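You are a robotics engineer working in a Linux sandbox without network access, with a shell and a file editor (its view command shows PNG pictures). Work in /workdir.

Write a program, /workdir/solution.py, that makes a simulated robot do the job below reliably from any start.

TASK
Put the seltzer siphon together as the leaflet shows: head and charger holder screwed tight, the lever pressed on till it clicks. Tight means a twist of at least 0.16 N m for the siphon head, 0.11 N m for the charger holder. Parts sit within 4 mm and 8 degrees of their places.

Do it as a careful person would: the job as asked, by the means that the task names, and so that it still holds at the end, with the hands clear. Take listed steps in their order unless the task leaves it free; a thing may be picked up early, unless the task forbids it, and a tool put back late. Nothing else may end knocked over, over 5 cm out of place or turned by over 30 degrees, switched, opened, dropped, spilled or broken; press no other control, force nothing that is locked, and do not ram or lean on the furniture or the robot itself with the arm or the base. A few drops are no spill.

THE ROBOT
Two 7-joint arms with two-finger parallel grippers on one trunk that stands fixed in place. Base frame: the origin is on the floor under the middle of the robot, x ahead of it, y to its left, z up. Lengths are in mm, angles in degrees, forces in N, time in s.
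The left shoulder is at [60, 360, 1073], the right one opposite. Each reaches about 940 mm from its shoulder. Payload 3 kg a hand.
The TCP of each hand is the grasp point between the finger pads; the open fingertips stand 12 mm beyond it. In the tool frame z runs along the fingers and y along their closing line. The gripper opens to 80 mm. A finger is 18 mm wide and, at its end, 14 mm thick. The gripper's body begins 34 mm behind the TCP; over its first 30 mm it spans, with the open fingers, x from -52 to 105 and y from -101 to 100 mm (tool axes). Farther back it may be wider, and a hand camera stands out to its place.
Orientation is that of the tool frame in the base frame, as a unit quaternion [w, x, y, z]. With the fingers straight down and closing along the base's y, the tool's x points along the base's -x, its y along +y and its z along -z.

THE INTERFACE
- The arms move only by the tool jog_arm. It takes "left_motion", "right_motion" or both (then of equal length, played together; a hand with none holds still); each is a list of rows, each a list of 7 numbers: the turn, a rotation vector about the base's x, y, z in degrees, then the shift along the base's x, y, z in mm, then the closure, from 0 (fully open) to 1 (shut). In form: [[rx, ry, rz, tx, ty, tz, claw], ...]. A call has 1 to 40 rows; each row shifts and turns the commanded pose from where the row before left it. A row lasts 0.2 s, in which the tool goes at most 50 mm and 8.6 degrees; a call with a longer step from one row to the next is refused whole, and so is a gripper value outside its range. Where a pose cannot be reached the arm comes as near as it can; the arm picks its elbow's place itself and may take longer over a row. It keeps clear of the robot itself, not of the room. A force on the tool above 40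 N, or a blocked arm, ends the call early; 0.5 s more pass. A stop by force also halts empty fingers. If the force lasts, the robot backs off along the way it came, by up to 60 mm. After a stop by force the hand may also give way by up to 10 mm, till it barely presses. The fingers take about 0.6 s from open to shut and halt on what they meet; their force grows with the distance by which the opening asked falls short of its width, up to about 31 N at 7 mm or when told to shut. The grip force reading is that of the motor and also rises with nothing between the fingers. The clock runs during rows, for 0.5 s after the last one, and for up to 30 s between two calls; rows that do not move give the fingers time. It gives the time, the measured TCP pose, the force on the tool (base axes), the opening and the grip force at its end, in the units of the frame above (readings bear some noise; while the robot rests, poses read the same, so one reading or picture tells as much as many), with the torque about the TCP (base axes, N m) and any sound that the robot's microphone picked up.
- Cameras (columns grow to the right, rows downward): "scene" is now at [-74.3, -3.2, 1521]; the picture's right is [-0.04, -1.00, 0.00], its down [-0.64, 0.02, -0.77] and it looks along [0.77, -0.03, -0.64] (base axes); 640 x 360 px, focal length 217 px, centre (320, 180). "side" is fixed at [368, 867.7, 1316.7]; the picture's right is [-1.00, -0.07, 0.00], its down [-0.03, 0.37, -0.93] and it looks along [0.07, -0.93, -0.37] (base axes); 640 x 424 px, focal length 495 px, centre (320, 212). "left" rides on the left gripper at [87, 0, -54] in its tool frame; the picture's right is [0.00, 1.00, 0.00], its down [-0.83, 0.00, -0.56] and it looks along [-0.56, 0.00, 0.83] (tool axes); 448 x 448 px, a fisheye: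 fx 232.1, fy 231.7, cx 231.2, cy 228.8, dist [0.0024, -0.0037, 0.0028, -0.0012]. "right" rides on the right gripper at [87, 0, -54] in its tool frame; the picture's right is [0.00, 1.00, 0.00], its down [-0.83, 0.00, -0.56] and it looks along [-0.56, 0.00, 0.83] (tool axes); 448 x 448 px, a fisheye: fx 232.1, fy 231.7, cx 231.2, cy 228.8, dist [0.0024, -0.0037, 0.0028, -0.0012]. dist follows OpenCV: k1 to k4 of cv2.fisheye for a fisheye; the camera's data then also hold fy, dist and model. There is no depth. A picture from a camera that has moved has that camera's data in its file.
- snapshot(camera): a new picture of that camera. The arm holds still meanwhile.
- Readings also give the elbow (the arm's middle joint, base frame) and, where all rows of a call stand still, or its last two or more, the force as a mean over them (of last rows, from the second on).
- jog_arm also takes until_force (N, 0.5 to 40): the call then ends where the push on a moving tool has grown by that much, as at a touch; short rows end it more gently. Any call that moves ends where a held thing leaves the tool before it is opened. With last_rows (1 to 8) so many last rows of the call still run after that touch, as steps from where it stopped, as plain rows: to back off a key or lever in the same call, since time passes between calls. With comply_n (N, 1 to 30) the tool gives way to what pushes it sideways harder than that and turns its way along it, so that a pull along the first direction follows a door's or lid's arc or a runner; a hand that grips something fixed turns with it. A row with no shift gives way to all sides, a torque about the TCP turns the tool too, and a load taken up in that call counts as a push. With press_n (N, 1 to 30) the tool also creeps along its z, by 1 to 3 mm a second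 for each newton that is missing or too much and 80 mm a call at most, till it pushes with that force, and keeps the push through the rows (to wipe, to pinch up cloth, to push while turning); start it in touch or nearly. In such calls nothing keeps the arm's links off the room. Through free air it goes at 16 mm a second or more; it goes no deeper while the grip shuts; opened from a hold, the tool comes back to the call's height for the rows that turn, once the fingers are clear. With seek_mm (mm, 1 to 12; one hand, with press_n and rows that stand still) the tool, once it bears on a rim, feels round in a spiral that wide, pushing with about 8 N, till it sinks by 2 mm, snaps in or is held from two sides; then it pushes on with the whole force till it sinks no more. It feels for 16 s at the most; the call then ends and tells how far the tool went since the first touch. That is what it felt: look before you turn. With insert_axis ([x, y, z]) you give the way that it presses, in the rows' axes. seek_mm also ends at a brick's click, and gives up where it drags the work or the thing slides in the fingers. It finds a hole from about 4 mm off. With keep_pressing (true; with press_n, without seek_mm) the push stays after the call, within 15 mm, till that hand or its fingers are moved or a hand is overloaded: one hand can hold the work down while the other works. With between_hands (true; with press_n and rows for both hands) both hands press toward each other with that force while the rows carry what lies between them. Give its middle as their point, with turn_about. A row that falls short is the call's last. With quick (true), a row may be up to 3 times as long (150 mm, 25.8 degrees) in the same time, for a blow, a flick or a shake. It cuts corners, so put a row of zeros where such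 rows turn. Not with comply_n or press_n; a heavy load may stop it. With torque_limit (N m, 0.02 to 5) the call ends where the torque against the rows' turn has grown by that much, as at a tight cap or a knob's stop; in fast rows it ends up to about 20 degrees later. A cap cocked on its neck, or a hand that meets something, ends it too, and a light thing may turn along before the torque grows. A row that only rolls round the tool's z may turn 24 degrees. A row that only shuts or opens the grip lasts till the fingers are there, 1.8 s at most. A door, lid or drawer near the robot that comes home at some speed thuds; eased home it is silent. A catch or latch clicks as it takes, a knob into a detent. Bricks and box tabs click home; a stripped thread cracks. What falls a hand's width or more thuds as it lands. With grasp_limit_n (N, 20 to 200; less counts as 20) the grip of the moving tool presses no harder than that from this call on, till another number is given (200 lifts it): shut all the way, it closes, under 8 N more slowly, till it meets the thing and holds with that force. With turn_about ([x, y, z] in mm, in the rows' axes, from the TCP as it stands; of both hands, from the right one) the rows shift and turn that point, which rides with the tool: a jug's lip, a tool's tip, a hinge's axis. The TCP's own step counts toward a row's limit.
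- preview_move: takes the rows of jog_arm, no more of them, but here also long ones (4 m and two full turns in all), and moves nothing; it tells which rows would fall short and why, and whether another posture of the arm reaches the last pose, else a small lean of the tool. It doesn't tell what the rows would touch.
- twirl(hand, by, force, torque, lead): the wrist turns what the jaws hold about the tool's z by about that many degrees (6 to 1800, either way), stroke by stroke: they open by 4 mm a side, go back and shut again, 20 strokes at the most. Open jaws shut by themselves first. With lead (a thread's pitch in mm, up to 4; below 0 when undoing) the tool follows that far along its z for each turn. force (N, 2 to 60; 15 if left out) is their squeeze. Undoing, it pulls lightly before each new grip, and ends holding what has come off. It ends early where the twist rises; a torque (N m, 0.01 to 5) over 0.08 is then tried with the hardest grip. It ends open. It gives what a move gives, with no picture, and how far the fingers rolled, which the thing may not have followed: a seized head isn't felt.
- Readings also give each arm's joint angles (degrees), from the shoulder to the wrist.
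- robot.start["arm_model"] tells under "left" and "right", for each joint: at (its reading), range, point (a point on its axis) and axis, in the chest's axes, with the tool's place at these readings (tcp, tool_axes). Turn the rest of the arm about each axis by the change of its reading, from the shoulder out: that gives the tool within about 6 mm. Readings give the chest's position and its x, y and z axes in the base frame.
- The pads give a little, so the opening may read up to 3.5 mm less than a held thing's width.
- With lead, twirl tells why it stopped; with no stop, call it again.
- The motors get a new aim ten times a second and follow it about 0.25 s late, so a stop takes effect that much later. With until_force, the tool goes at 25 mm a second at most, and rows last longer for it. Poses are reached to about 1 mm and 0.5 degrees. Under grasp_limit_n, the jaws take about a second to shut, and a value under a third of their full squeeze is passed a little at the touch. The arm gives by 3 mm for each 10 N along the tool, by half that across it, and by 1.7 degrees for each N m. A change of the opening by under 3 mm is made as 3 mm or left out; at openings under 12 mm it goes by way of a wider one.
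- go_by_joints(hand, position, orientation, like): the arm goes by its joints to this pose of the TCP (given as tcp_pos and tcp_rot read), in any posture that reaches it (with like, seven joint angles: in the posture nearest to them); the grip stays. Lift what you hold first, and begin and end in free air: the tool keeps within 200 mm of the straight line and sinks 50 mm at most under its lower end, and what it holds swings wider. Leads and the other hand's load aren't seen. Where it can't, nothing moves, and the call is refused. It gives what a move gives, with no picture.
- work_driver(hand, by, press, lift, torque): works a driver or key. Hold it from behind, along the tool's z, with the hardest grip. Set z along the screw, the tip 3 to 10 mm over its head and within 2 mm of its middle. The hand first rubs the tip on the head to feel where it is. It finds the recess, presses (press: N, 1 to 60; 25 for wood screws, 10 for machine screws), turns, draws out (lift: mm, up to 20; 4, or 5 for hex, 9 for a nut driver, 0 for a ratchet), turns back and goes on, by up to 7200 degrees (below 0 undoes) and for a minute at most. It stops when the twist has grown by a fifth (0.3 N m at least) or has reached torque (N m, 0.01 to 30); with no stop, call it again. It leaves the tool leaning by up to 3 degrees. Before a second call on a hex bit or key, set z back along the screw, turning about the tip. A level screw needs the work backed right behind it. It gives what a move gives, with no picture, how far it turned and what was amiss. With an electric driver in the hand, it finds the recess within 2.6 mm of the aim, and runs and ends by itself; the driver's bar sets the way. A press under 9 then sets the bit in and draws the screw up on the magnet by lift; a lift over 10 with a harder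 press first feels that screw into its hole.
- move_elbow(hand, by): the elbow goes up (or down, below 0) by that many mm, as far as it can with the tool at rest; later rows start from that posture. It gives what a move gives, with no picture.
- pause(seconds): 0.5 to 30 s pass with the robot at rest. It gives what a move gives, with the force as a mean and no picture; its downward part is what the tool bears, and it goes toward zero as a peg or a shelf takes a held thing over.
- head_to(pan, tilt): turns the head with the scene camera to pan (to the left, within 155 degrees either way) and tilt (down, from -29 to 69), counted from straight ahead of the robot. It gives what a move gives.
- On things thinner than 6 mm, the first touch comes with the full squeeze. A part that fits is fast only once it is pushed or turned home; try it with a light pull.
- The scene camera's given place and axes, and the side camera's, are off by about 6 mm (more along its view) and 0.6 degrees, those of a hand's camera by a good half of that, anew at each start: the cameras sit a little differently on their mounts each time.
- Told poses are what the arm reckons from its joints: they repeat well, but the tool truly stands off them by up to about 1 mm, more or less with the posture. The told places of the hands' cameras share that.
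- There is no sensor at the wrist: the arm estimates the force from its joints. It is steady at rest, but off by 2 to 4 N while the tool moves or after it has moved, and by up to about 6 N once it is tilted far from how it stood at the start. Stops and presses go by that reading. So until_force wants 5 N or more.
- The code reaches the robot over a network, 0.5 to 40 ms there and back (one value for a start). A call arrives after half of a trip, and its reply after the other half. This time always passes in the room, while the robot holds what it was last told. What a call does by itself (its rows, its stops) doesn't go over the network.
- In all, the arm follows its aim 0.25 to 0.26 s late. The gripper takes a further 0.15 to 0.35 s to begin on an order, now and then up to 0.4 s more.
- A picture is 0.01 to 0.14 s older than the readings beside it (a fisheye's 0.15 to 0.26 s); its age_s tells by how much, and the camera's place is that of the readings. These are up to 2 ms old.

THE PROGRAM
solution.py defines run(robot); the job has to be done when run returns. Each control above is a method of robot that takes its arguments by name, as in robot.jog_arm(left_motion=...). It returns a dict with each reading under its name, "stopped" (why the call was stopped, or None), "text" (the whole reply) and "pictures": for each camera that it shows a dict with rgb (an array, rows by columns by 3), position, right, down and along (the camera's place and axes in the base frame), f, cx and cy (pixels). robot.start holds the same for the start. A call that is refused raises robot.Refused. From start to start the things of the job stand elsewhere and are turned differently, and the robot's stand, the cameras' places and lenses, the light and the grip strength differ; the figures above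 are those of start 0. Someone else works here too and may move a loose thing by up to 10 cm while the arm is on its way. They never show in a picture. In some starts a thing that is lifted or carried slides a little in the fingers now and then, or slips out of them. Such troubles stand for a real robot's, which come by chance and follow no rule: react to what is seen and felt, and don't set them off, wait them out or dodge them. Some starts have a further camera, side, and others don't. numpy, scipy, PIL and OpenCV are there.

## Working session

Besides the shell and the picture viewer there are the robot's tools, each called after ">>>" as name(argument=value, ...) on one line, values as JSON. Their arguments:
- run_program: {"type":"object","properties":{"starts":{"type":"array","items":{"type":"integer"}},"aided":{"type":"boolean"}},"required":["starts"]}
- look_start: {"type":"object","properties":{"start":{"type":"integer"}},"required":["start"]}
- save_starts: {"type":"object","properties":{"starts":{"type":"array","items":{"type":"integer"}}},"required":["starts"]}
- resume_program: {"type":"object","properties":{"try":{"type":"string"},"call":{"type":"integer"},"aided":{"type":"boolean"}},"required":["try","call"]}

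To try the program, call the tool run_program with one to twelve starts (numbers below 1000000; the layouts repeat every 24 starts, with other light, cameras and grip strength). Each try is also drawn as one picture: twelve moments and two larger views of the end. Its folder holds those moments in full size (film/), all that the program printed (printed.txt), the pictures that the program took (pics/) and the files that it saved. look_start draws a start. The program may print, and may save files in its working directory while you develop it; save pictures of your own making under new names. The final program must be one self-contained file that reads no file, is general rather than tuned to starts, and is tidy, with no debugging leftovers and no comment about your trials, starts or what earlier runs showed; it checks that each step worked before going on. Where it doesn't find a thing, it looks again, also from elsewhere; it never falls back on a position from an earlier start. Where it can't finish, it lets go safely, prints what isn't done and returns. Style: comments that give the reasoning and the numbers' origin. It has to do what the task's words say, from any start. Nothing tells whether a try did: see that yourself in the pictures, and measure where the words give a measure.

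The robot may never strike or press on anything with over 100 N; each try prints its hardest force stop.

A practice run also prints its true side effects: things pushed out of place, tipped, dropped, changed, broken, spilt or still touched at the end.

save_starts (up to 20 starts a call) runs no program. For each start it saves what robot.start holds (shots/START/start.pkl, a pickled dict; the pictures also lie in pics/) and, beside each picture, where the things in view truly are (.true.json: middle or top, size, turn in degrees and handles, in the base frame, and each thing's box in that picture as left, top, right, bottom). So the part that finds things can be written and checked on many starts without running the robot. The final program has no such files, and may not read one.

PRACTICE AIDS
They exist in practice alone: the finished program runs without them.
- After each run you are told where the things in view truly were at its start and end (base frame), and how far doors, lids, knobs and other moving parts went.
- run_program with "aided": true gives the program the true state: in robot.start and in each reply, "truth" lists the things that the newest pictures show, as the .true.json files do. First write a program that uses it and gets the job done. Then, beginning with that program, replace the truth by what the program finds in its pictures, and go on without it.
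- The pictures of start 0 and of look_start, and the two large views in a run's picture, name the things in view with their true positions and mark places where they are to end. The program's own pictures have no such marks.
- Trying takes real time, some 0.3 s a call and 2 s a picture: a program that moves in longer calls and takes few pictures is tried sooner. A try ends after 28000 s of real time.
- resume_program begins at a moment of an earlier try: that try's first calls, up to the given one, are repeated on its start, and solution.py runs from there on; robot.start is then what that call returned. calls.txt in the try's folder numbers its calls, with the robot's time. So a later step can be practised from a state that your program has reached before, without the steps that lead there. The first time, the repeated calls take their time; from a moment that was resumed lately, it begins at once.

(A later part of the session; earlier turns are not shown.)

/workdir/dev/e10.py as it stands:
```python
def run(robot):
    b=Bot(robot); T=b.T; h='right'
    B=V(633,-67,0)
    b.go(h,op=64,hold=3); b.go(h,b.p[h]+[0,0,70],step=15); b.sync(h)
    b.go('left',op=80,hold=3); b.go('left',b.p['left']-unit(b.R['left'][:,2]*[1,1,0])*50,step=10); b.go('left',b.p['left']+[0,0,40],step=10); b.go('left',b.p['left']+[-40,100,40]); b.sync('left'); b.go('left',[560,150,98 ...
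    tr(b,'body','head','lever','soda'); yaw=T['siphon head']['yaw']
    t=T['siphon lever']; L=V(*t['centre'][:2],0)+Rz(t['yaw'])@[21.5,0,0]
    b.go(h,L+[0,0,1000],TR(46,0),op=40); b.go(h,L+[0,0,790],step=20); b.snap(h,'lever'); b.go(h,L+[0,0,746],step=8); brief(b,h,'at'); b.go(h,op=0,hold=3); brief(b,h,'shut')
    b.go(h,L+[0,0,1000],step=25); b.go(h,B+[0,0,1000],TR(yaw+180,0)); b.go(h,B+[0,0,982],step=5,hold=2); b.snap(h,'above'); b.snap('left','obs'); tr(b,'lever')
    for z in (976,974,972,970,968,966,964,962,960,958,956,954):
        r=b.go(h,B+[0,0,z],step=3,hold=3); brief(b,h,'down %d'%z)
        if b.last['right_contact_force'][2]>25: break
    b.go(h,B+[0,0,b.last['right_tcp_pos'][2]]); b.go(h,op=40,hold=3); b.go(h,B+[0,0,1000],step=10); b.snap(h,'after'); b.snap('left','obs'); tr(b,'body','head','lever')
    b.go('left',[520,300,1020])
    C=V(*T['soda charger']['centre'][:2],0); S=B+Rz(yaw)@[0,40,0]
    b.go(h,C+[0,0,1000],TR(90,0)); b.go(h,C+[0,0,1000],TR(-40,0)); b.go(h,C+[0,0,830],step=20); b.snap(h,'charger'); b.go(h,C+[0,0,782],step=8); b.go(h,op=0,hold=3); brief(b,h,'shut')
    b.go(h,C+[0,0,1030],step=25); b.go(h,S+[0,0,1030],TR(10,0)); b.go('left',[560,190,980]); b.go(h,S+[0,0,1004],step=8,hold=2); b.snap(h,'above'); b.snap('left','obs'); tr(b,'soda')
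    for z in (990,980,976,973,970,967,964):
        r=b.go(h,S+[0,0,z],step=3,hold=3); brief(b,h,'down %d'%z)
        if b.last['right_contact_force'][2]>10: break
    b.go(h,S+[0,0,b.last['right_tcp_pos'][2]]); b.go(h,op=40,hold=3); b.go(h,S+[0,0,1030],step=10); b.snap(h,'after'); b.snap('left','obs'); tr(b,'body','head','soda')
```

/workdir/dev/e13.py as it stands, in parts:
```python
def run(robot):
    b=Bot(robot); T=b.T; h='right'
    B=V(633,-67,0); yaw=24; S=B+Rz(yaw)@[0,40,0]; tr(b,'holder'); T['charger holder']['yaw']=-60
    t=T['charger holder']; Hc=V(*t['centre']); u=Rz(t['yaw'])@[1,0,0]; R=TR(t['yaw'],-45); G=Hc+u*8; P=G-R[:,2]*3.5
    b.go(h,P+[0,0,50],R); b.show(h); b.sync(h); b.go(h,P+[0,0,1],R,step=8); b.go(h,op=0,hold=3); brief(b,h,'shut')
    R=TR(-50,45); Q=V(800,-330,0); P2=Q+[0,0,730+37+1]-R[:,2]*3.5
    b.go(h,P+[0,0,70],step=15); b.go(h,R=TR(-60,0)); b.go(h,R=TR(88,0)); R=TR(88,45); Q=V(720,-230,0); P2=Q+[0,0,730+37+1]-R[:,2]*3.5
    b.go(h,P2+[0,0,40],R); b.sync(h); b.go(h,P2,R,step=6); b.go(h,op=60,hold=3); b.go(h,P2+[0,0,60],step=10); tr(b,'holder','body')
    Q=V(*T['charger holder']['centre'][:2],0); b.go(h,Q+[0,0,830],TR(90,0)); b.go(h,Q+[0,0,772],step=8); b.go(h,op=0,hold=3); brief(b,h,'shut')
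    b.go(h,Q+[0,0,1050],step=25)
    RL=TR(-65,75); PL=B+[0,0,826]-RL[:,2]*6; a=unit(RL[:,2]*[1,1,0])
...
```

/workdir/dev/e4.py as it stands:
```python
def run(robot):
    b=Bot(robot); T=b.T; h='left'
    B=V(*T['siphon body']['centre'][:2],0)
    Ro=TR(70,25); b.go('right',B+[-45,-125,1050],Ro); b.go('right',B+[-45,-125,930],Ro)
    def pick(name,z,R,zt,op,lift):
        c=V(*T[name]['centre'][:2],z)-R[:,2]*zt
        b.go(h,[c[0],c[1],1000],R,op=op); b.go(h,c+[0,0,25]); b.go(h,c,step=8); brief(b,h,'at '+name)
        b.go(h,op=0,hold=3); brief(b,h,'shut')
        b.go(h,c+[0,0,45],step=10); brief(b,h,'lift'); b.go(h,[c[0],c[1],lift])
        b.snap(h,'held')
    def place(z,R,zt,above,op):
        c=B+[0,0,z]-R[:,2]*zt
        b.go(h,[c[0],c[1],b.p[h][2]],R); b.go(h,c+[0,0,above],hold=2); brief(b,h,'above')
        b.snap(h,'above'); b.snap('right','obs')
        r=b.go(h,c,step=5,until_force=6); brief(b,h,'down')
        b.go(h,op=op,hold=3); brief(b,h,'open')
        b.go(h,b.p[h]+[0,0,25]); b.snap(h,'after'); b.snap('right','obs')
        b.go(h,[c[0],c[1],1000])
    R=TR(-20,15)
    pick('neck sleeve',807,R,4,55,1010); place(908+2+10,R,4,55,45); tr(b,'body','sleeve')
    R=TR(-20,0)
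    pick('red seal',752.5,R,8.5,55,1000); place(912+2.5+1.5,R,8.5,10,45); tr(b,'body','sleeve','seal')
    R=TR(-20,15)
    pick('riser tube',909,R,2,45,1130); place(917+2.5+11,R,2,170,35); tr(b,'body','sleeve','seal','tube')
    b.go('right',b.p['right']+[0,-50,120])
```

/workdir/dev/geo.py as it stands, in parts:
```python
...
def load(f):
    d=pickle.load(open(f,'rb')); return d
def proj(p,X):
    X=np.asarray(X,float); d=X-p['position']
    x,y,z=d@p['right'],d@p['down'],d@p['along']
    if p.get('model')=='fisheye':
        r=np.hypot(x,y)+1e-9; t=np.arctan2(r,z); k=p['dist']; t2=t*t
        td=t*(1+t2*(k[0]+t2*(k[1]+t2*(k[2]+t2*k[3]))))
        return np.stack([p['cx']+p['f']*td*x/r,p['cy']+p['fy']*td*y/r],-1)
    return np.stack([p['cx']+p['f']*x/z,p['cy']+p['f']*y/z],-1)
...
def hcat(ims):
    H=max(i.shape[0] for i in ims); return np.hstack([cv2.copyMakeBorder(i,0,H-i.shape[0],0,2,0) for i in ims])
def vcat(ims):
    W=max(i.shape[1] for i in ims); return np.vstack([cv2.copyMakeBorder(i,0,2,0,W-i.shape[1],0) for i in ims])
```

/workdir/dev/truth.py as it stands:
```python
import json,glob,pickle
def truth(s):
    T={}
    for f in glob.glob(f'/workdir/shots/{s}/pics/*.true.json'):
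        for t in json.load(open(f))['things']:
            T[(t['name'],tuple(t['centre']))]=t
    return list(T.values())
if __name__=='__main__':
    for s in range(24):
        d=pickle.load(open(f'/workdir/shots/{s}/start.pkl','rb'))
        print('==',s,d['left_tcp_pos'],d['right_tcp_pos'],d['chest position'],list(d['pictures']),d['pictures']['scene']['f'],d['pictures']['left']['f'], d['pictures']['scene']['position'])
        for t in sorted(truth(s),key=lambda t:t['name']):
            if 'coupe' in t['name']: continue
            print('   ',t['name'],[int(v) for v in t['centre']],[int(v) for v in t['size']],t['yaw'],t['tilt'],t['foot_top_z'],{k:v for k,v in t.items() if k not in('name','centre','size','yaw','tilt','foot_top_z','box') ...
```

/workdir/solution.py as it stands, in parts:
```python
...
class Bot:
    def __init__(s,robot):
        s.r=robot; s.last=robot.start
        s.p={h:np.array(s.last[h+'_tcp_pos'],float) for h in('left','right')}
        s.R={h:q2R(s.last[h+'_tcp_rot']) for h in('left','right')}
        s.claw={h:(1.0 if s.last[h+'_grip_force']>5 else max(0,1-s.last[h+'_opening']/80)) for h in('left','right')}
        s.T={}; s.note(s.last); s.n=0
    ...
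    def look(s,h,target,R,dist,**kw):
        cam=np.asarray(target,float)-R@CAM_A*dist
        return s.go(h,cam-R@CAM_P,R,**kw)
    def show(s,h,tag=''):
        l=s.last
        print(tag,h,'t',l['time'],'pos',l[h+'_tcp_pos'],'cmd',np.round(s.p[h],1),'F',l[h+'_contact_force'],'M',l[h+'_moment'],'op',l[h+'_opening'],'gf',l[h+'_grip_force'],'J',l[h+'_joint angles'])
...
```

View /workdir/dev/v.png

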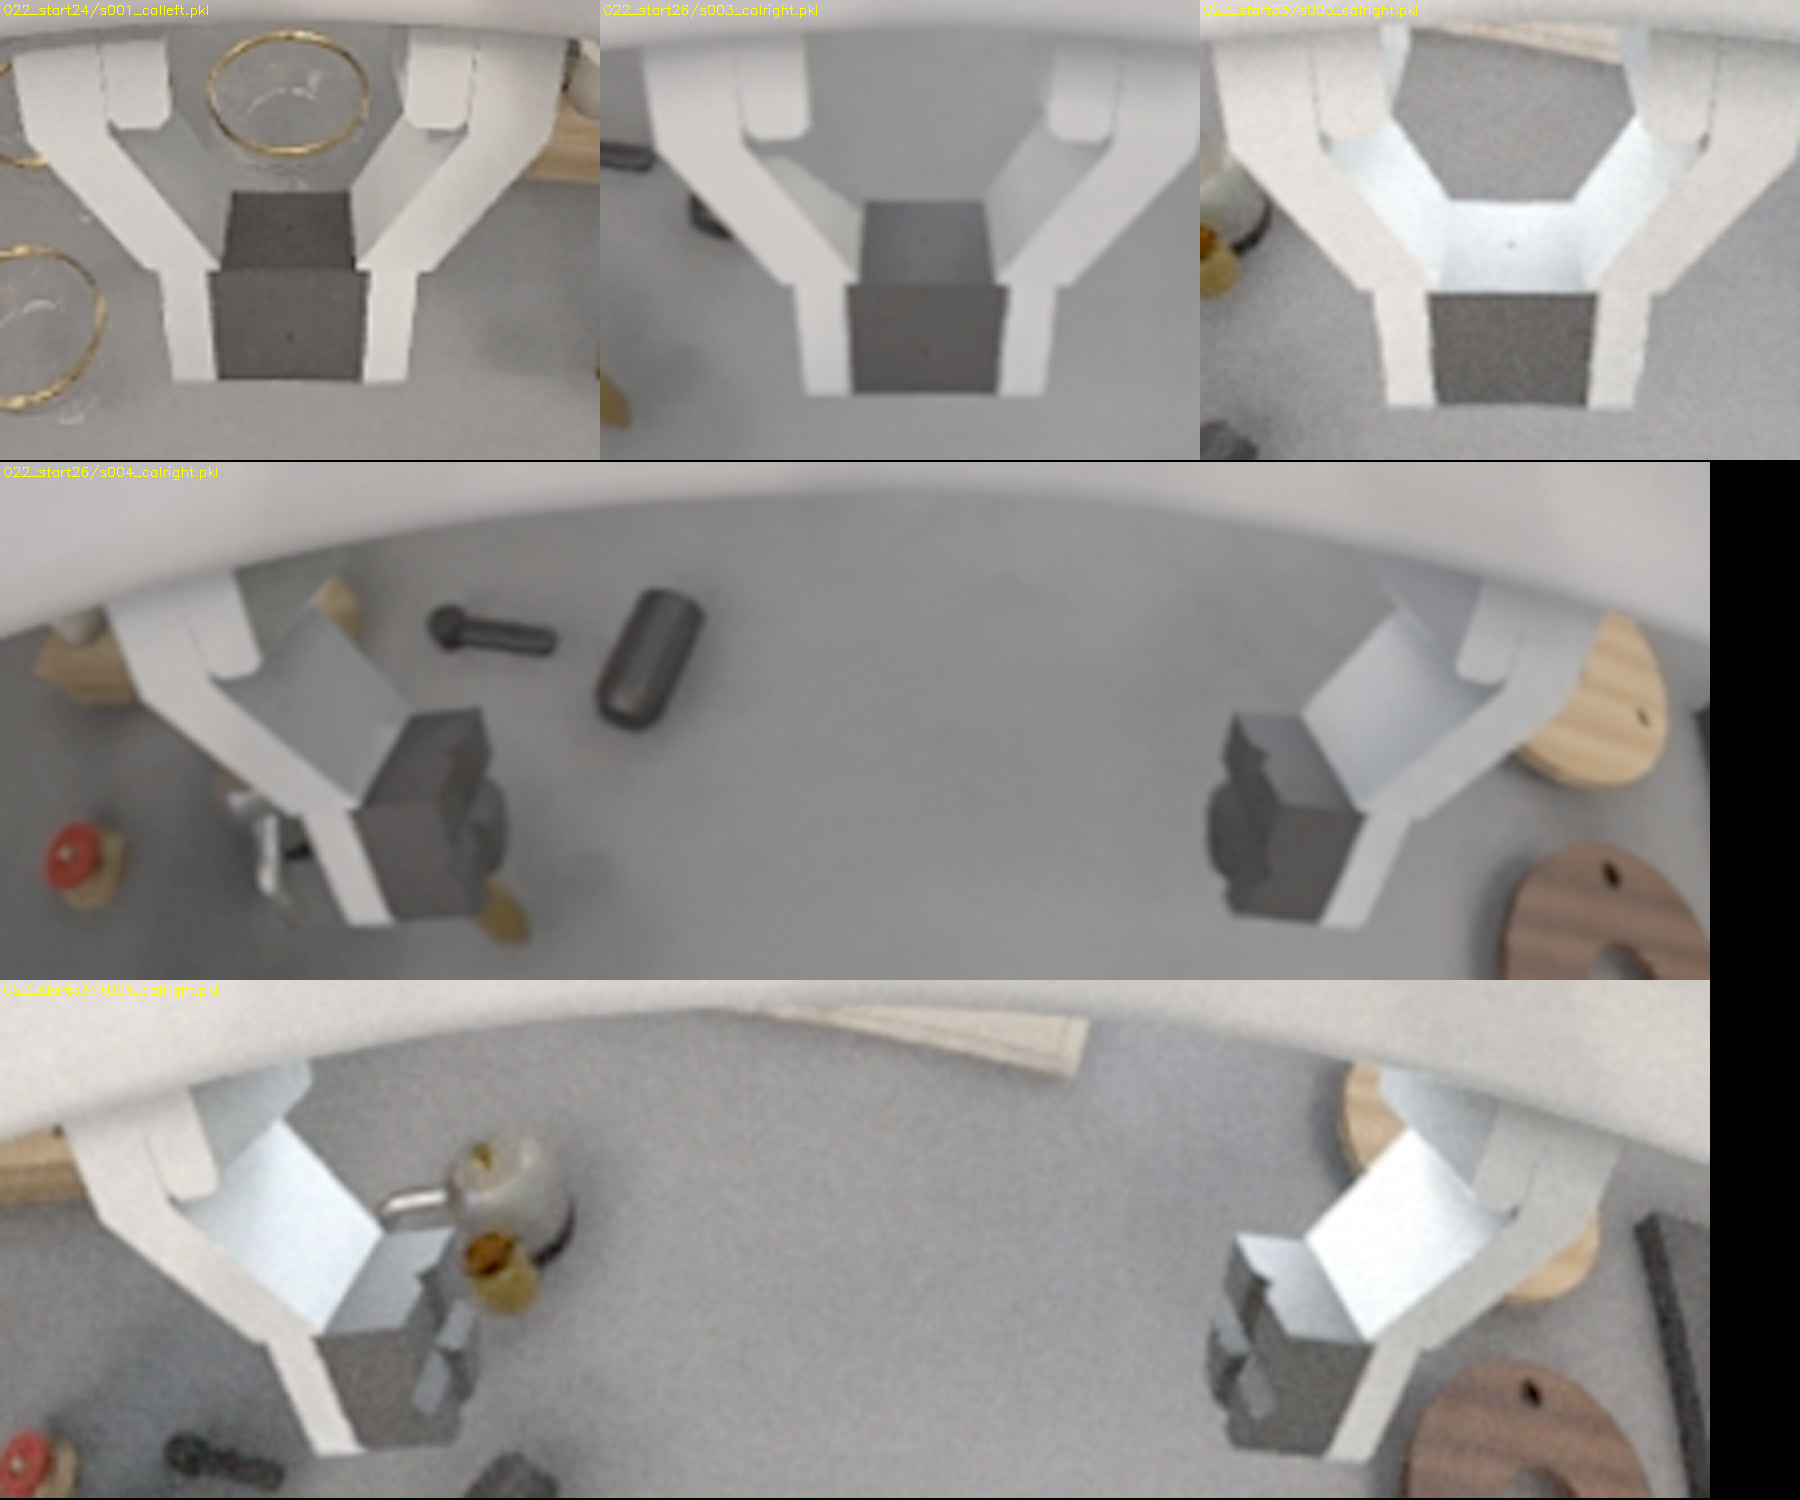

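```bash
mkdir -p /workdir/src && cd /workdir && cat > src/a_base.py <<'E'
"""Puts the seltzer siphon together: sleeve, seal, riser tube, head, lever, charger, holder.

Every part has a small solid model. The hand cameras find the parts by colour, and the
outlines of the models are then fitted to the edges in the pictures. Grasps and ways are
chosen by playing them through on a model of the arms. One hand brings a part while the
other watches from the side; for screwing, the other hand holds the bottle.
Lengths are in mm and angles in degrees; a pose is a 4 x 4 matrix.
"""
import itertools
import math

import cv2
import numpy as np
from scipy import ndimage
from scipy.spatial.transform import Rotation

HANDS = ("left", "right")
OTHER = {"left": "right", "right": "left"}
SIDE = {"left": 1, "right": -1}
TABLE = 730.0  # height of the bench top
UP = np.array([0.0, 0.0, 1.0])


class Trouble(Exception):
    """A step did not work out; it may after a new look."""


# ---------------------------------------------------------------------------- poses

def shift(x=0.0, y=0.0, z=0.0):
    pose = np.eye(4)
    pose[:3, 3] = x, y, z
    return pose


def turn(x=0.0, y=0.0, z=0.0):
    """The pose that turns by this rotation vector."""
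    pose = np.eye(4)
    pose[:3, :3] = cv2.Rodrigues(np.radians([x, y, z]))[0]
    return pose


def inverse(pose):
    return np.linalg.inv(pose)


def carried(pose, points):
    """Points (or one point) of the pose's own frame, in the outer frame."""
    return np.asarray(points, float) @ pose[:3, :3].T + pose[:3, 3]


def wrapped(angle):
    return (angle + 180) % 360 - 180


def heading(vector):
    return math.degrees(math.atan2(vector[1], vector[0]))


def lean(pose):
    """How far the pose's z axis is off the vertical."""
    return math.degrees(math.acos(np.clip(pose[2, 2], -1, 1)))


def length(vectors):
    return np.linalg.norm(vectors, axis=-1)


def unit(vectors):
    return vectors / (length(vectors)[..., None] + 1e-12)


def turn_between(first, second):
    """The rotation vector, in base axes, that leads from one pose to another."""
    change = second[..., :3, :3] @ np.swapaxes(first[..., :3, :3], -1, -2)
    return Rotation.from_matrix(change).as_rotvec(degrees=True)


def tool_pose(point, yaw=0.0, tilt=0.0):
    """Fingers down, then swung by tilt toward the heading yaw. The camera trails behind."""
    return shift(*point) @ turn(z=yaw) @ turn(y=180 - tilt)

E
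cat > src/b_shapes.py <<'E'

# ---------------------------------------------------------------------------- shapes

GREY, BLACK, WHITE, BLUE, RED, BRASS, WOOD = range(7)


class Solid:
    """A polygon (counterclockwise) spun round z or, if a width is given, drawn out along y.

    It carries samples of its edges with the normals of the two faces that meet there. Seen
    from a camera, a sample is on the outline if only one of the two faces the camera.
    """
    FACETS = 48  # the outline of a round piece is then right to 0.2 % of its radius
    CELL = 0.25

    def __init__(self, stuff, polygon, pose=np.eye(4), width=None):
        self.stuff, self.pose, self.width = stuff, pose, width
        self.undo = inverse(pose)
        corners = np.array(polygon, float)
        self.low = corners.min(0) - 1
        cells = np.round((corners - self.low) / self.CELL).astype(np.int32)
        if width is None:
            cells[corners[:, 0] == 0, 0] = 0
        section = np.zeros(cells.max(0)[::-1] + 5, np.uint8)
        # Shrunk by half a millimetre, so that a ray that grazes the solid passes.
        self.section = cv2.erode(cv2.fillPoly(section, [cells], 1), np.ones((5, 5))) > 0
        sides = np.roll(corners, -1, 0) - corners
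        normals = unit(sides[:, ::-1] * [1, -1])
        rows = []
        for corner, side, after, before in zip(corners, sides, normals, np.roll(normals, 1, 0)):
            convex = before @ side < 0
            sharp = convex and before @ after < 0.8
            along = corner + self.spread(length(side))[:, None] * side
            sampler = self.spun if width is None else self.drawn
            rows += sampler(corner, along, unit(side), before, after, sharp)
        rows = np.vstack([np.hstack(np.broadcast_arrays(*row)) for row in rows]).reshape(-1, 5, 3)
        self.sharp = rows[:, 4, 0] > 0
        self.samples = rows[:, :4] @ pose[:3, :3].T  # point, tangent and the two normals
        self.samples[:, 0] += pose[:3, 3]

    @staticmethod
    def spread(span):
        count = math.ceil(span / 2.5)
        return (np.arange(count) + 0.5) / count

    def spun(self, corner, along, tangent, before, after, sharp):
        def ring(pair, count, phase=0.0):
            angle = (np.arange(count) + phase) * 2 * np.pi / count
            return np.c_[pair[0] * np.cos(angle), pair[0] * np.sin(angle), np.full(count, pair[1])]

        n = self.FACETS
        rows = [(ring(point, n), ring(tangent, n), ring(after, n, -0.5), ring(after, n, 0.5), 0)
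                for point in along if point[0] > 0]
        if corner[0] > 0:
            n = 4 * math.ceil(corner[0] * 0.8)
            rows.append((ring(corner, n), ring((1, 0), n, n / 4), ring(before, n), ring(after, n),
                         sharp))
        return rows

    def drawn(self, corner, along, tangent, before, after, sharp):
        def lifted(pairs, y=0.0):
            return np.insert(np.atleast_2d(pairs), 1, 0.0, axis=1) + np.outer(y, (0, 1, 0))

        across = (self.spread(self.width) - 0.5) * self.width
        rows = [(lifted(corner, across), (0, 1, 0), lifted(before), lifted(after), sharp)]
        return rows + [(lifted(along, end * self.width / 2), lifted(tangent), lifted(after),
                        (0, end, 0), 1) for end in (-1, 1)]

    def holds(self, points):
        x, y, z = carried(self.undo, points).T
        flat = np.c_[np.hypot(x, y) if self.width is None else x, z]
        cell = np.clip(((flat - self.low) / self.CELL + 0.5).astype(int), 0,
                       np.array(self.section.shape[::-1]) - 1)
        inside = self.section[cell[:, 1], cell[:, 0]]
        return inside if self.width is None else inside & (abs(y) < self.width / 2 - 0.5)


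class Shape:
    def __init__(self, *solids):
        self.solids = solids
        self.samples = np.concatenate([solid.samples for solid in solids])
        self.sharp = np.concatenate([solid.sharp for solid in solids])
        self.stuff = np.concatenate([np.full(len(solid.sharp), solid.stuff) for solid in solids])
        self.points = self.samples[:, 0]
        self.low, self.high = self.points.min(0), self.points.max(0)
        self.middle = (self.low + self.high) / 2

    def hides(self, points, eye):
        """Which of the points have this shape between them and the eye (all in its frame)."""
        rays = unit(eye - points) + 1e-9
        # Only the stretch of a ray inside the bounding box is walked, in steps of 1.2 mm.
        cuts = np.sort([(self.low - points) / rays, (self.high - points) / rays], axis=0)
        enter = np.maximum(cuts[0].max(1), 0)
        leave = np.minimum(cuts[1].min(1), length(eye - points))
        steps = np.arange(0.6, length(self.high - self.low), 1.2)
        ray, step = np.nonzero(steps < (leave - enter)[:, None])
        probes = points[ray] + rays[ray] * (enter[ray] + steps[step])[:, None]
        hidden = np.zeros(len(points), bool)
        for solid in self.solids if len(ray) else ():
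            hidden[ray[solid.holds(probes)]] = True
        return hidden


def rod(radius, low, high, bore=0.0):
    return [(bore, low), (radius, low), (radius, high), (bore, high)]


# The sizes are measured on the parts. Each has its origin on its axis, at the end that
# points down in the finished siphon. The head has its spout along x and its socket along y;
# the lever's bar points along -x, so on the siphon both are turned alike, as in the leaflet.
SOCKET = 40.0
SHAPES = {
    "bottle": Shape(
        Solid(BLUE, [(0, 0), (31, 0), (31, 122), (29, 131), (26, 139), (17, 155), (0, 155)]),
        Solid(GREY, rod(17, 155, 178, 14))),
    "sleeve": Shape(
        Solid(WHITE, [(8, 0), (12.75, 0), (12.75, 55), (16.5, 55), (16.5, 59), (8, 59)])),
    "seal": Shape(Solid(RED, rod(15.5, 0, 5, 5.5))),
    "tube": Shape(
        Solid(GREY, [(0, 0), (4, 0), (4, 159.5), (13.5, 159.5), (13.5, 162), (6, 162), (6, 178),
                     (0, 178)])),
    "head": Shape(
        Solid(BLACK, rod(24, 0, 11, 18)),
        Solid(GREY, [(0, 11), (23, 11), (23, 37), (20, 47), (14.5, 54), (0, 54)]),
        Solid(BRASS, rod(3.3, 54, 64)),
        Solid(BRASS, [(0, 16), (12, 16), (12, 50), (9.75, 50), (9.75, 22), (0, 22)],
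              shift(y=SOCKET)),
        Solid(GREY, rod(4.3, 20, 46), shift(z=39) @ turn(y=90)),
        Solid(GREY, rod(4.3, 0, 23), shift(45, 0, 39) @ turn(y=146))),
    "lever": Shape(
        Solid(BLACK, rod(9.5, 0, 17)),
        Solid(BLACK, [(-52.5, 0), (-7, 0), (-7, 10), (-52.5, 10)], width=12)),
    "charger": Shape(
        Solid(BRASS, [(0, 0), (4.25, 0), (4.25, 8), (9, 17), (9, 57), (7.5, 61.5), (4, 64.2),
                      (0, 65)])),
    "holder": Shape(
        Solid(BLACK, [(13, 0), (16, 0), (16, 49), (11, 57.5), (0, 57.5), (0, 52), (13, 47)])),
    "rack": Shape(Solid(WOOD, [(-85, 0), (85, 0), (85, 40), (-85, 40)], width=50)),
    "peg": Shape(Solid(WOOD, [(0, 0), (20, 0), (20, 6), (9, 6), (9, 20), (4, 20), (4, 27), (0, 27)])),
}
# A finger, with x outward from the face of its pad and z as in the tool frame.
FINGER = Shape(
    Solid(BLACK, [(0, -5.5), (8.5, -5.5), (8.5, 12), (0, 12)], width=17.5),
    Solid(WHITE, [(8.5, 12), (8.5, -5.5), (7, -6.5), (17, -23), (17, -40), (25, -40), (25, -21),
                  (15, -5.5), (14, -5.5), (14, 12)], width=17.5))
# The gripper's body, as far as it can get into a camera's way.
PALM = Shape(Solid(WHITE, [(-22, -105), (22, -105), (22, -34), (-22, -34)], width=204))


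class Body:
    """A thing with a pose: in the base frame or, while a hand has it, in that tool's frame."""

    def __init__(self, shape, pose, hand=None):
        self.shape, self.pose, self.hand = shape, pose, hand

    @property
    def middle(self):
        return carried(self.pose, self.shape.middle)

E
cat > src/c_vision.py <<'E'

# ---------------------------------------------------------------------------- pictures

# Brightness, red against green and yellow against blue, from R, G and B.
TONES = np.array([[0.3, 0.59, 0.11], [1, -1, 0], [0.5, 0.5, -1]], np.float32)
# The way in which each stuff differs from what is usually around it, in those tones.
CONTRAST = np.array([[0, 0, 0], [-1, 0, 0], [1, 0, 0], [-0.2, -0.3, -0.9], [0, 1, 0.2],
                     [0, 0.3, 1], [0.2, 0.3, 1]], np.float32)


def ramp(value, low, high):
    return np.clip((value - low) / (high - low), 0, 1)


def likeness(tones, stuff):
    """How much colours (with the bench at brightness 1 and neutral) look like a stuff, 0 to 1."""
    light = tones[..., 0]
    red, yellow = tones[..., 1] / (light + 0.15), tones[..., 2] / (light + 0.15)
    plain = ramp(np.hypot(red, yellow), 0.4, 0.22)
    if stuff == BLUE:
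        return ramp(-yellow, 0.25, 0.5)
    if stuff == RED:
        return ramp(red - 0.6 * np.maximum(yellow, 0), 0.15, 0.35)
    if stuff in (BRASS, WOOD):
        return ramp(yellow, 0.15, 0.35) * ramp(red - yellow, 0.1, -0.05)
    if stuff == BLACK:
        return ramp(light, 0.72, 0.52) * plain
    return ramp(light, 0.8, 1.15) * plain if stuff == WHITE else plain


def read_at(image, pixels):
    flat = pixels.reshape(-1, 2).astype(np.float32)
    padded = np.resize(flat, (len(flat) // 1024 + 1, 1024, 2))  # remap takes no long rows
    values = cv2.remap(image, padded, None, cv2.INTER_LINEAR)
    return values.reshape(-1, *image.shape[2:])[:len(flat)].reshape(
        pixels.shape[:-1] + image.shape[2:])


class Picture:
    """A hand camera's picture, with the poses that both tools had when it was taken."""

    def __init__(self, data, hand, mount, tools, openings):
        self.data, self.hand, self.mount, self.tools = data, hand, mount, tools
        self.fingers = {name: [Body(FINGER, turn(z=way) @ shift(x=openings[name] / 2), name)
                               for way in (90, -90)] for name in HANDS}
        self.grippers = [body for name in HANDS
                         for body in self.fingers[name] + [Body(PALM, np.eye(4), name)]]
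        rgb = np.asarray(data["rgb"], np.float32)
        # The bench is grey and fills most of its plane: it gives exposure and white balance.
        bench = np.mgrid[560:920:12, -600:500:12, TABLE:TABLE + 1].reshape(3, -1).T
        bench = bench[self.shows(bench, self.grippers)]
        grey = read_at(rgb, self.project(bench)) if len(bench) > 100 else rgb[100:350, 100:350]
        self.tones = rgb / np.maximum(np.median(grey.reshape(-1, 3), 0), 8) @ TONES.T
        self.slopes = {}

    @property
    def camera(self):
        return self.tools[self.hand].pose @ self.mount.pose

    def pose_of(self, body):
        return body.pose if body.hand is None else self.tools[body.hand].pose @ body.pose

    def project(self, points):
        data, local = self.data, carried(inverse(self.camera), points)
        off = np.hypot(local[..., 0], local[..., 1]) + 1e-9
        angle = np.arctan2(off, local[..., 2])
        bent = angle * np.polyval([*data["dist"][::-1], 1], np.minimum(angle, 1.3) ** 2)
        return (local[..., :2] * (bent / off)[..., None] * (data["f"], data["fy"])
                + (data["cx"], data["cy"]))

    def shows(self, points, bodies=()):
        """Which points lie inside the picture and are not hidden by one of the bodies."""
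        pixels = self.project(points)
        rows, columns = self.data["rgb"].shape[:2]
        seen = ((pixels > 4) & (pixels < (columns - 5, rows - 5))).all(1)
        # The fisheye's image circle ends 1.1 rad off its axis.
        seen &= length(pixels - (self.data["cx"], self.data["cy"])) < 1.06 * self.data["f"]
        for body in bodies:
            undo = inverse(self.pose_of(body))
            seen[seen] = ~body.shape.hides(carried(undo, points[seen]),
                                           carried(undo, self.camera[:3, 3]))
        return seen

    def slope(self, blur):
        if blur not in self.slopes:
            soft = cv2.GaussianBlur(self.tones, (0, 0), blur)
            gain = 1.25 * math.hypot(blur, 1.0)  # so that a step gives about its own height
            self.slopes[blur] = [cv2.Sobel(soft, -1, 1 - way, way, ksize=1) * gain for way in (0, 1)]
        return self.slopes[blur]


class Outline:
    """The edges of a body that a picture should show."""

    def __init__(self, picture, body, others=(), most=400):
        self.picture, self.body = picture, body
        shape, pose = body.shape, picture.pose_of(body)
        sight = unit(carried(inverse(pose), picture.camera[:3, 3]) - shape.points)
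        facing = np.einsum("nkj,nj->nk", shape.samples[:, 2:], sight)
        border = facing[:, 0] * facing[:, 1] < 0
        self.blockers = [*picture.grippers, body, *(other for other in others if other is not body)]
        self.face = np.flatnonzero((facing.min(1) > 0.45) & ~shape.sharp)
        chosen = np.flatnonzero(border | (shape.sharp & (facing.min(1) > 0)))
        chosen = chosen[::len(chosen) // most + 1]
        chosen = chosen[picture.shows(carried(pose, shape.points[chosen]), self.blockers)]
        self.points = carried(pose, shape.points[chosen])
        self.pixels = picture.project(self.points)
        # flow[n, j] is how far sample n moves in the picture for 1 mm along base axis j.
        self.flow = (picture.project(self.points[:, None] + 0.1 * np.eye(3))
                     - self.pixels[:, None]) * 10
        tangent, one, two = np.einsum("nkj,njp->knp", shape.samples[chosen, 1:] @ pose[:3, :3].T,
                                      self.flow)
        self.normal = unit(tangent[:, ::-1] * (1, -1))
        self.normal *= np.where((self.normal * (one + two)).sum(1) < 0, -1, 1)[:, None]
        self.border, self.stuff = border[chosen], shape.stuff[chosen]
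        # Samples closer together than 2 px share their evidence; creases are less sure.
        self.weight = np.minimum(length(tangent) * 1.2, 1) * np.where(self.border, 1, 0.6)

    def strength(self, pixels, blur):
        """How well the picture shows each sample's edge at pixels[..., n, :]."""
        across = sum(read_at(slope, pixels) * self.normal[:, way, None].astype(np.float32)
                     for way, slope in enumerate(self.picture.slope(blur)))
        any_step = length(across * np.float32([1, 0.7, 0.7]))
        right_step = np.maximum(-(across * CONTRAST[self.stuff]).sum(-1), 0)
        return np.where(self.border & (self.stuff != GREY),
                        np.minimum(any_step, 2 * right_step + 0.15 * any_step), any_step)

    def edges(self, reach):
        """The offsets (px, outward) and clearness (0 to 1) of the edges near each sample."""
        offsets = np.arange(-reach - 0.5, reach + 0.6, 0.5)
        profile = self.strength(self.pixels + offsets[:, None, None] * self.normal, 0.7)
        before, peak, after = profile[:-2], profile[1:-1], profile[2:]
        is_peak = (peak > before) & (peak >= after)
        nudge = 0.25 * (after - before) / np.maximum(2 * peak - before - after, 1e-6)
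        clearness = is_peak * peak ** 2 / (peak ** 2 + 0.1 ** 2 + (0.35 * peak.max(0)) ** 2)
        return offsets[1:-1, None] + nudge * is_peak, clearness

    def colours(self):
        """The likeness of the body's visible faces to their stuffs, and those stuffs."""
        face = self.face[::len(self.face) // 150 + 1]
        points = carried(self.picture.pose_of(self.body), self.body.shape.points[face])
        seen = self.picture.shows(points, self.blockers)
        tones = read_at(self.picture.tones, self.picture.project(points[seen]))
        stuff = self.body.shape.stuff[face][seen]
        return np.choose(stuff, [likeness(tones, each) for each in range(7)]), stuff


class Play:
    """A way in which bodies may be off together: spreads along and about a pivot's axes."""

    def __init__(self, bodies, spread, pivot=None):
        self.bodies, self.spread = bodies, np.array(spread, float)
        self.pivot = Body(None, shift(*bodies[0].pose[:3, 3]) if pivot is None else pivot,
                          bodies[0].hand)
        self.first = [body.pose for body in bodies]

    def set(self, amounts):
        step = amounts * self.spread
        move = self.pivot.pose @ shift(*step[:3]) @ turn(*step[3:]) @ inverse(self.pivot.pose)
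        for body, first in zip(self.bodies, self.first):
            body.pose = move @ first

    def flow(self, outline):
        """How far each sample moves in its picture for one spread of each of the six ways."""
        picture, body = outline.picture, outline.body
        sign = (int(body in self.bodies or picture.tools.get(body.hand) in self.bodies)
                - int(picture.mount in self.bodies or picture.tools[picture.hand] in self.bodies))
        pivot = picture.pose_of(self.pivot)
        axes, arms = pivot[:3, :3].T, outline.points - pivot[:3, 3]
        moves = np.concatenate([np.broadcast_to(axes, (len(arms), 3, 3)),
                                np.radians(np.cross(axes, arms[:, None]))], 1)
        return sign * moves @ outline.flow * self.spread[:, None]


def fit(pictures, bodies, plays, others=(), reaches=(6, 3, 2)):
    """Moves things within their plays till the bodies' outlines lie on the pictures' edges.

    Each sample is drawn to the clear edges within reach (px), ever more to the nearest one.
    """
    amounts = np.zeros(6 * len(plays))
    for reach in reaches:
        outlines = [Outline(picture, body, [*bodies, *others])
                    for picture in pictures for body in bodies]
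        outlines += [Outline(picture, finger) for picture in pictures
                     for finger in picture.fingers[picture.hand]
                     if any(picture.mount in play.bodies for play in plays)]
        outlines = [outline for outline in outlines if len(outline.points)]
        if not outlines:
            return
        rates = np.vstack([np.hstack([np.einsum("nkp,np->nk", play.flow(outline), outline.normal)
                                      for play in plays]) for outline in outlines])
        offsets, clearness = np.concatenate([outline.edges(reach) for outline in outlines], -1)
        weight = np.concatenate([outline.weight for outline in outlines])
        step = np.zeros_like(amounts)
        for width in np.geomspace(reach / 2, max(reach / 5, 0.6), 12):
            share = clearness * np.exp(-0.5 * ((offsets - rates @ step) / width) ** 2)
            total = share.sum(0) + 1e-9
            pull = rates.T * (weight * total / (total + 0.25))
            step = np.linalg.solve(pull @ rates + np.eye(len(step)),
                                   pull @ ((share * offsets).sum(0) / total) - amounts)
        amounts += step
        for play, own in zip(plays, amounts.reshape(-1, 6)):
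            play.set(own)


def agreement(pictures, body, others=()):
    """The shares of the body's outline and of its colours that the pictures bear out."""
    found = due = 0.0
    likes, stuffs = [], []
    for picture in pictures:
        outline = Outline(picture, body, others)
        if len(outline.points):
            offsets, clearness = outline.edges(2)
            weight = outline.weight * np.where(outline.border, 1, 0.3)
            found += weight @ ramp((clearness * (abs(offsets) < 1.2)).max(0), 0.1, 0.5)
            due += weight.sum()
        like, stuff = outline.colours()
        likes, stuffs = np.r_[likes, like], np.r_[stuffs, stuff]
    shares = [likes[stuffs == each].mean() for each in range(7) if (stuffs == each).sum() > 5]
    return found / (due + 3), np.mean(shares) if shares else 0.0

E
cat > dev/build.py <<'E'
import glob,sys
def source(dev=None):
    s=''.join(open(f).read() for f in sorted(glob.glob('/workdir/src/*.py')))
    return s.rstrip()+'\n'+(open(dev).read() if dev else '')
if __name__=='__main__':
    open('/workdir/solution.py','w').write(source(sys.argv[1] if len(sys.argv)>1 else None))
E
cat > dev/vt.py <<'E'
# test helpers: load the sources, stored pictures and truth
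import sys,glob,pickle,time; sys.path.insert(0,'/workdir/dev')
for _f in sorted(glob.glob('/workdir/src/*.py')): exec(compile(open(_f).read(),_f,'exec'))
from geo import hcat,vcat
from truth import truth
np.set_printoptions(precision=2,suppress=True,linewidth=170)
def rpose(r,h):
    q=r[h+'_tcp_rot']; T=shift(*r[h+'_tcp_pos']); T[:3,:3]=Rotation.from_quat([*q[1:],q[0]]).as_matrix(); return T
def cpose(p):
    T=shift(*p['position']); T[:3,:3]=Rotation.from_matrix(np.c_[p['right'],p['down'],p['along']]).as_matrix(); return T
def loadpics(files):
    told={};mounts={};out=[]
    for f in files:
        d=pickle.load(open(f,'rb')); r=d['read']; p=d['pic']
        if p.get('model')!='fisheye': continue
        C=cpose(p); h=min(HANDS,key=lambda h:length(carried(rpose(r,h),[87,0,-54])-C[:3,3]))
        if h not in told: told[h]=inverse(rpose(r,h))@C; mounts[h]=Body(None,told[h].copy(),h)
        tools={k:Body(None,rpose(r,k)) for k in HANDS}; tools[h].pose=C@inverse(told[h])
        P=Picture(p,h,mounts[h],tools,{k:r[k+'_opening'] for k in HANDS}); P.truth=d['truth']; P.file=f; out.append(P)
    return out,mounts,told
NAMES={'siphon body':'bottle','neck sleeve':'sleeve','red seal':'seal','riser tube':'tube','siphon head':'head','siphon lever':'lever','soda charger':'charger','charger holder':'holder'}
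def true_bodies(things):
    B={}
    if isinstance(things,dict): things=things['things']
    for t in things:
        k=NAMES.get(t['name'])
        if not k: continue
        T=shift(*t['centre'])@turn(z=t['yaw'])
        if t['tilt']>45: T=T@turn(y=90)
        T=T@shift(z=-t['size'][2]/2)
        if k=='head': T=T@shift(-19,-14)
        if k=='lever': T=T@shift(21.5)
        if t['tilt']<2: T[2,3]=t['foot_top_z'][0]
        B[k]=Body(SHAPES[k],T)
    if 'tube' in B and B['tube'].pose[2,3]<740 and 'sleeve' in B and B['sleeve'].pose[2,3]<760:
        p=B['tube'].pose[:3,3]; B['rack']=Body(SHAPES['rack'],shift(p[0],p[1],TABLE)@turn(z=heading(B['tube'].pose[:3,0])))
    if 'seal' in B and B['seal'].pose[2,3]<760: B['peg']=Body(SHAPES['peg'],shift(*B['seal'].pose[:2,3],TABLE))
    return B
def draw(P,bodies,others=(),size=300,pad=1.25,centre=None,half=None,gam=.65,dots=True,text=''):
    O=[Outline(P,b,[*bodies,*others]) for b in bodies]
    px=np.vstack([o.pixels for o in O])
    if centre is None:
        if not len(px): return np.zeros((size,size,3),np.uint8)
        centre=(px.min(0)+px.max(0))/2; half=max(12,(px.max(0)-px.min(0)).max()/2*pad)
    S=size/(2*half); M=np.array([[-S,0,size/2+S*centre[0]],[0,-S,size/2+S*centre[1]]])
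    im=cv2.warpAffine(np.ascontiguousarray(P.data['rgb'][:,:,::-1]),M,(size,size),flags=cv2.INTER_CUBIC)
    im=(255*(im/255.)**gam).astype(np.uint8)
    if dots:
        for o in O:
            for u,b in zip(o.pixels@M[:,:2].T+M[:,2],o.border):
                cv2.circle(im,tuple(np.round(u*16).astype(int)),10,(0,255,0) if b else (255,0,255),-1,cv2.LINE_AA,4)
    cv2.putText(im,text,(2,12),0,.42,(0,255,255))
    return im
def grid(ims,cols,out='/workdir/dev/v.png'):
    cv2.imwrite(out,vcat([hcat(ims[i:i+cols]) for i in range(0,len(ims),cols)]))
def six(T): return np.r_[T[:3,3],turn_between(np.eye(4),T)]
E
cat > dev/t1.py <<'E'
from vt import *
ims=[]
for s in (24,26,28,29,32,33,34,41):
    t=time.time()
    pics,mounts,told=loadpics(sorted(glob.glob(f'/workdir/runs/022_start{s}/s0*.pkl')))
    B=true_bodies(truth(s%24)); t1=time.time()
    use=[B[k] for k in('bottle','seal','charger','holder','sleeve')]
    plays=[Play([m],[3,3,3,1,1,1]) for m in mounts.values()]+[Play([p.tools[p.hand]],[.4,.4,.4,.03,.03,.03]) for p in pics]
    fit(pics,use,plays,B.values(),reaches=(8,4,2))
    print(s,round(t1-t,1),round(time.time()-t1,1))
    for h in HANDS: print('  ',told[h][:3,3],mounts[h].pose[:3,3]-told[h][:3,3],turn_between(told[h],mounts[h].pose))
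    if s in(24,26,33):
        ims+=[draw(pics[2],pics[2].fingers['right']),draw(pics[3],pics[3].fingers['right'][:1])]
        for k in SHAPES:
            P=min(pics[4:],key=lambda p:length(p.camera[:3,3]-B[k].middle)); ims.append(draw(P,[B[k]],B.values(),text=k+' %.2f %.2f'%agreement([P],B[k],B.values())))
grid(ims,6)
E
cd dev && python3 t1.py
```

```text
24 0.1 0.9
   [ 87.44  -0.1  -52.85] [ 2.15 -1.39 -5.28] [ 0.37 -0.17 -0.06]
   [ 87.63   0.4  -53.67] [-4.72  0.42  2.33] [-0.23  0.11 -0.38]
26 0.1 0.8
   [ 85.5    0.35 -53.72] [-1.6   0.55 -1.6 ] [-0.1  -0.25  0.22]
   [ 85.85  -0.26 -54.79] [ 0.54  2.16 -3.65] [-0.15  0.09 -0.12]
28 0.1 0.9
   [ 86.15   0.45 -53.46] [0.8  0.8  2.23] [ 0.38 -0.05  0.24]
   [ 86.14   0.51 -54.85] [-0.1  -0.63 -1.7 ] [0.12 0.06 0.07]
29 0.1 0.9
   [ 86.71   0.92 -53.02] [-0.43 -1.02 -4.79] [-0.26 -0.51  0.  ]
   [ 86.94   1.15 -54.52] [-1.28 -2.98 -1.97] [-0.1  -0.12  0.09]
32 0.1 0.9
   [ 87.12  -0.2  -53.03] [-5.5  -1.11  1.73] [-0.28  0.32 -0.08]
   [ 87.95   0.02 -53.47] [-2.28  2.32  0.35] [0.21 0.07 0.23]
33 0.1 1.0
   [ 86.46   0.94 -53.3 ] [-1.99 -3.63  3.39] [-0.04 -0.31 -0.44]
   [ 86.89   1.   -54.2 ] [-4.19 -0.66 -2.56] [ 0.3  -0.07 -0.3 ]
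34 0.2 1.0
   [ 86.55   0.65 -53.25] [ 2.57 -1.04  1.5 ] [-0.18  0.03  0.12]
   [ 86.77   1.   -54.04] [-2.54 -0.23 -0.76] [-0.12  0.18 -0.19]
41 0.2 1.1
   [ 86.84   0.51 -53.2 ] [-2.3  -0.51 -1.29] [0.35 0.05 0.37]
   [ 87.2    1.19 -54.13] [-6.23  0.83  0.42] [-0.33 -0.24 -0.13]
```

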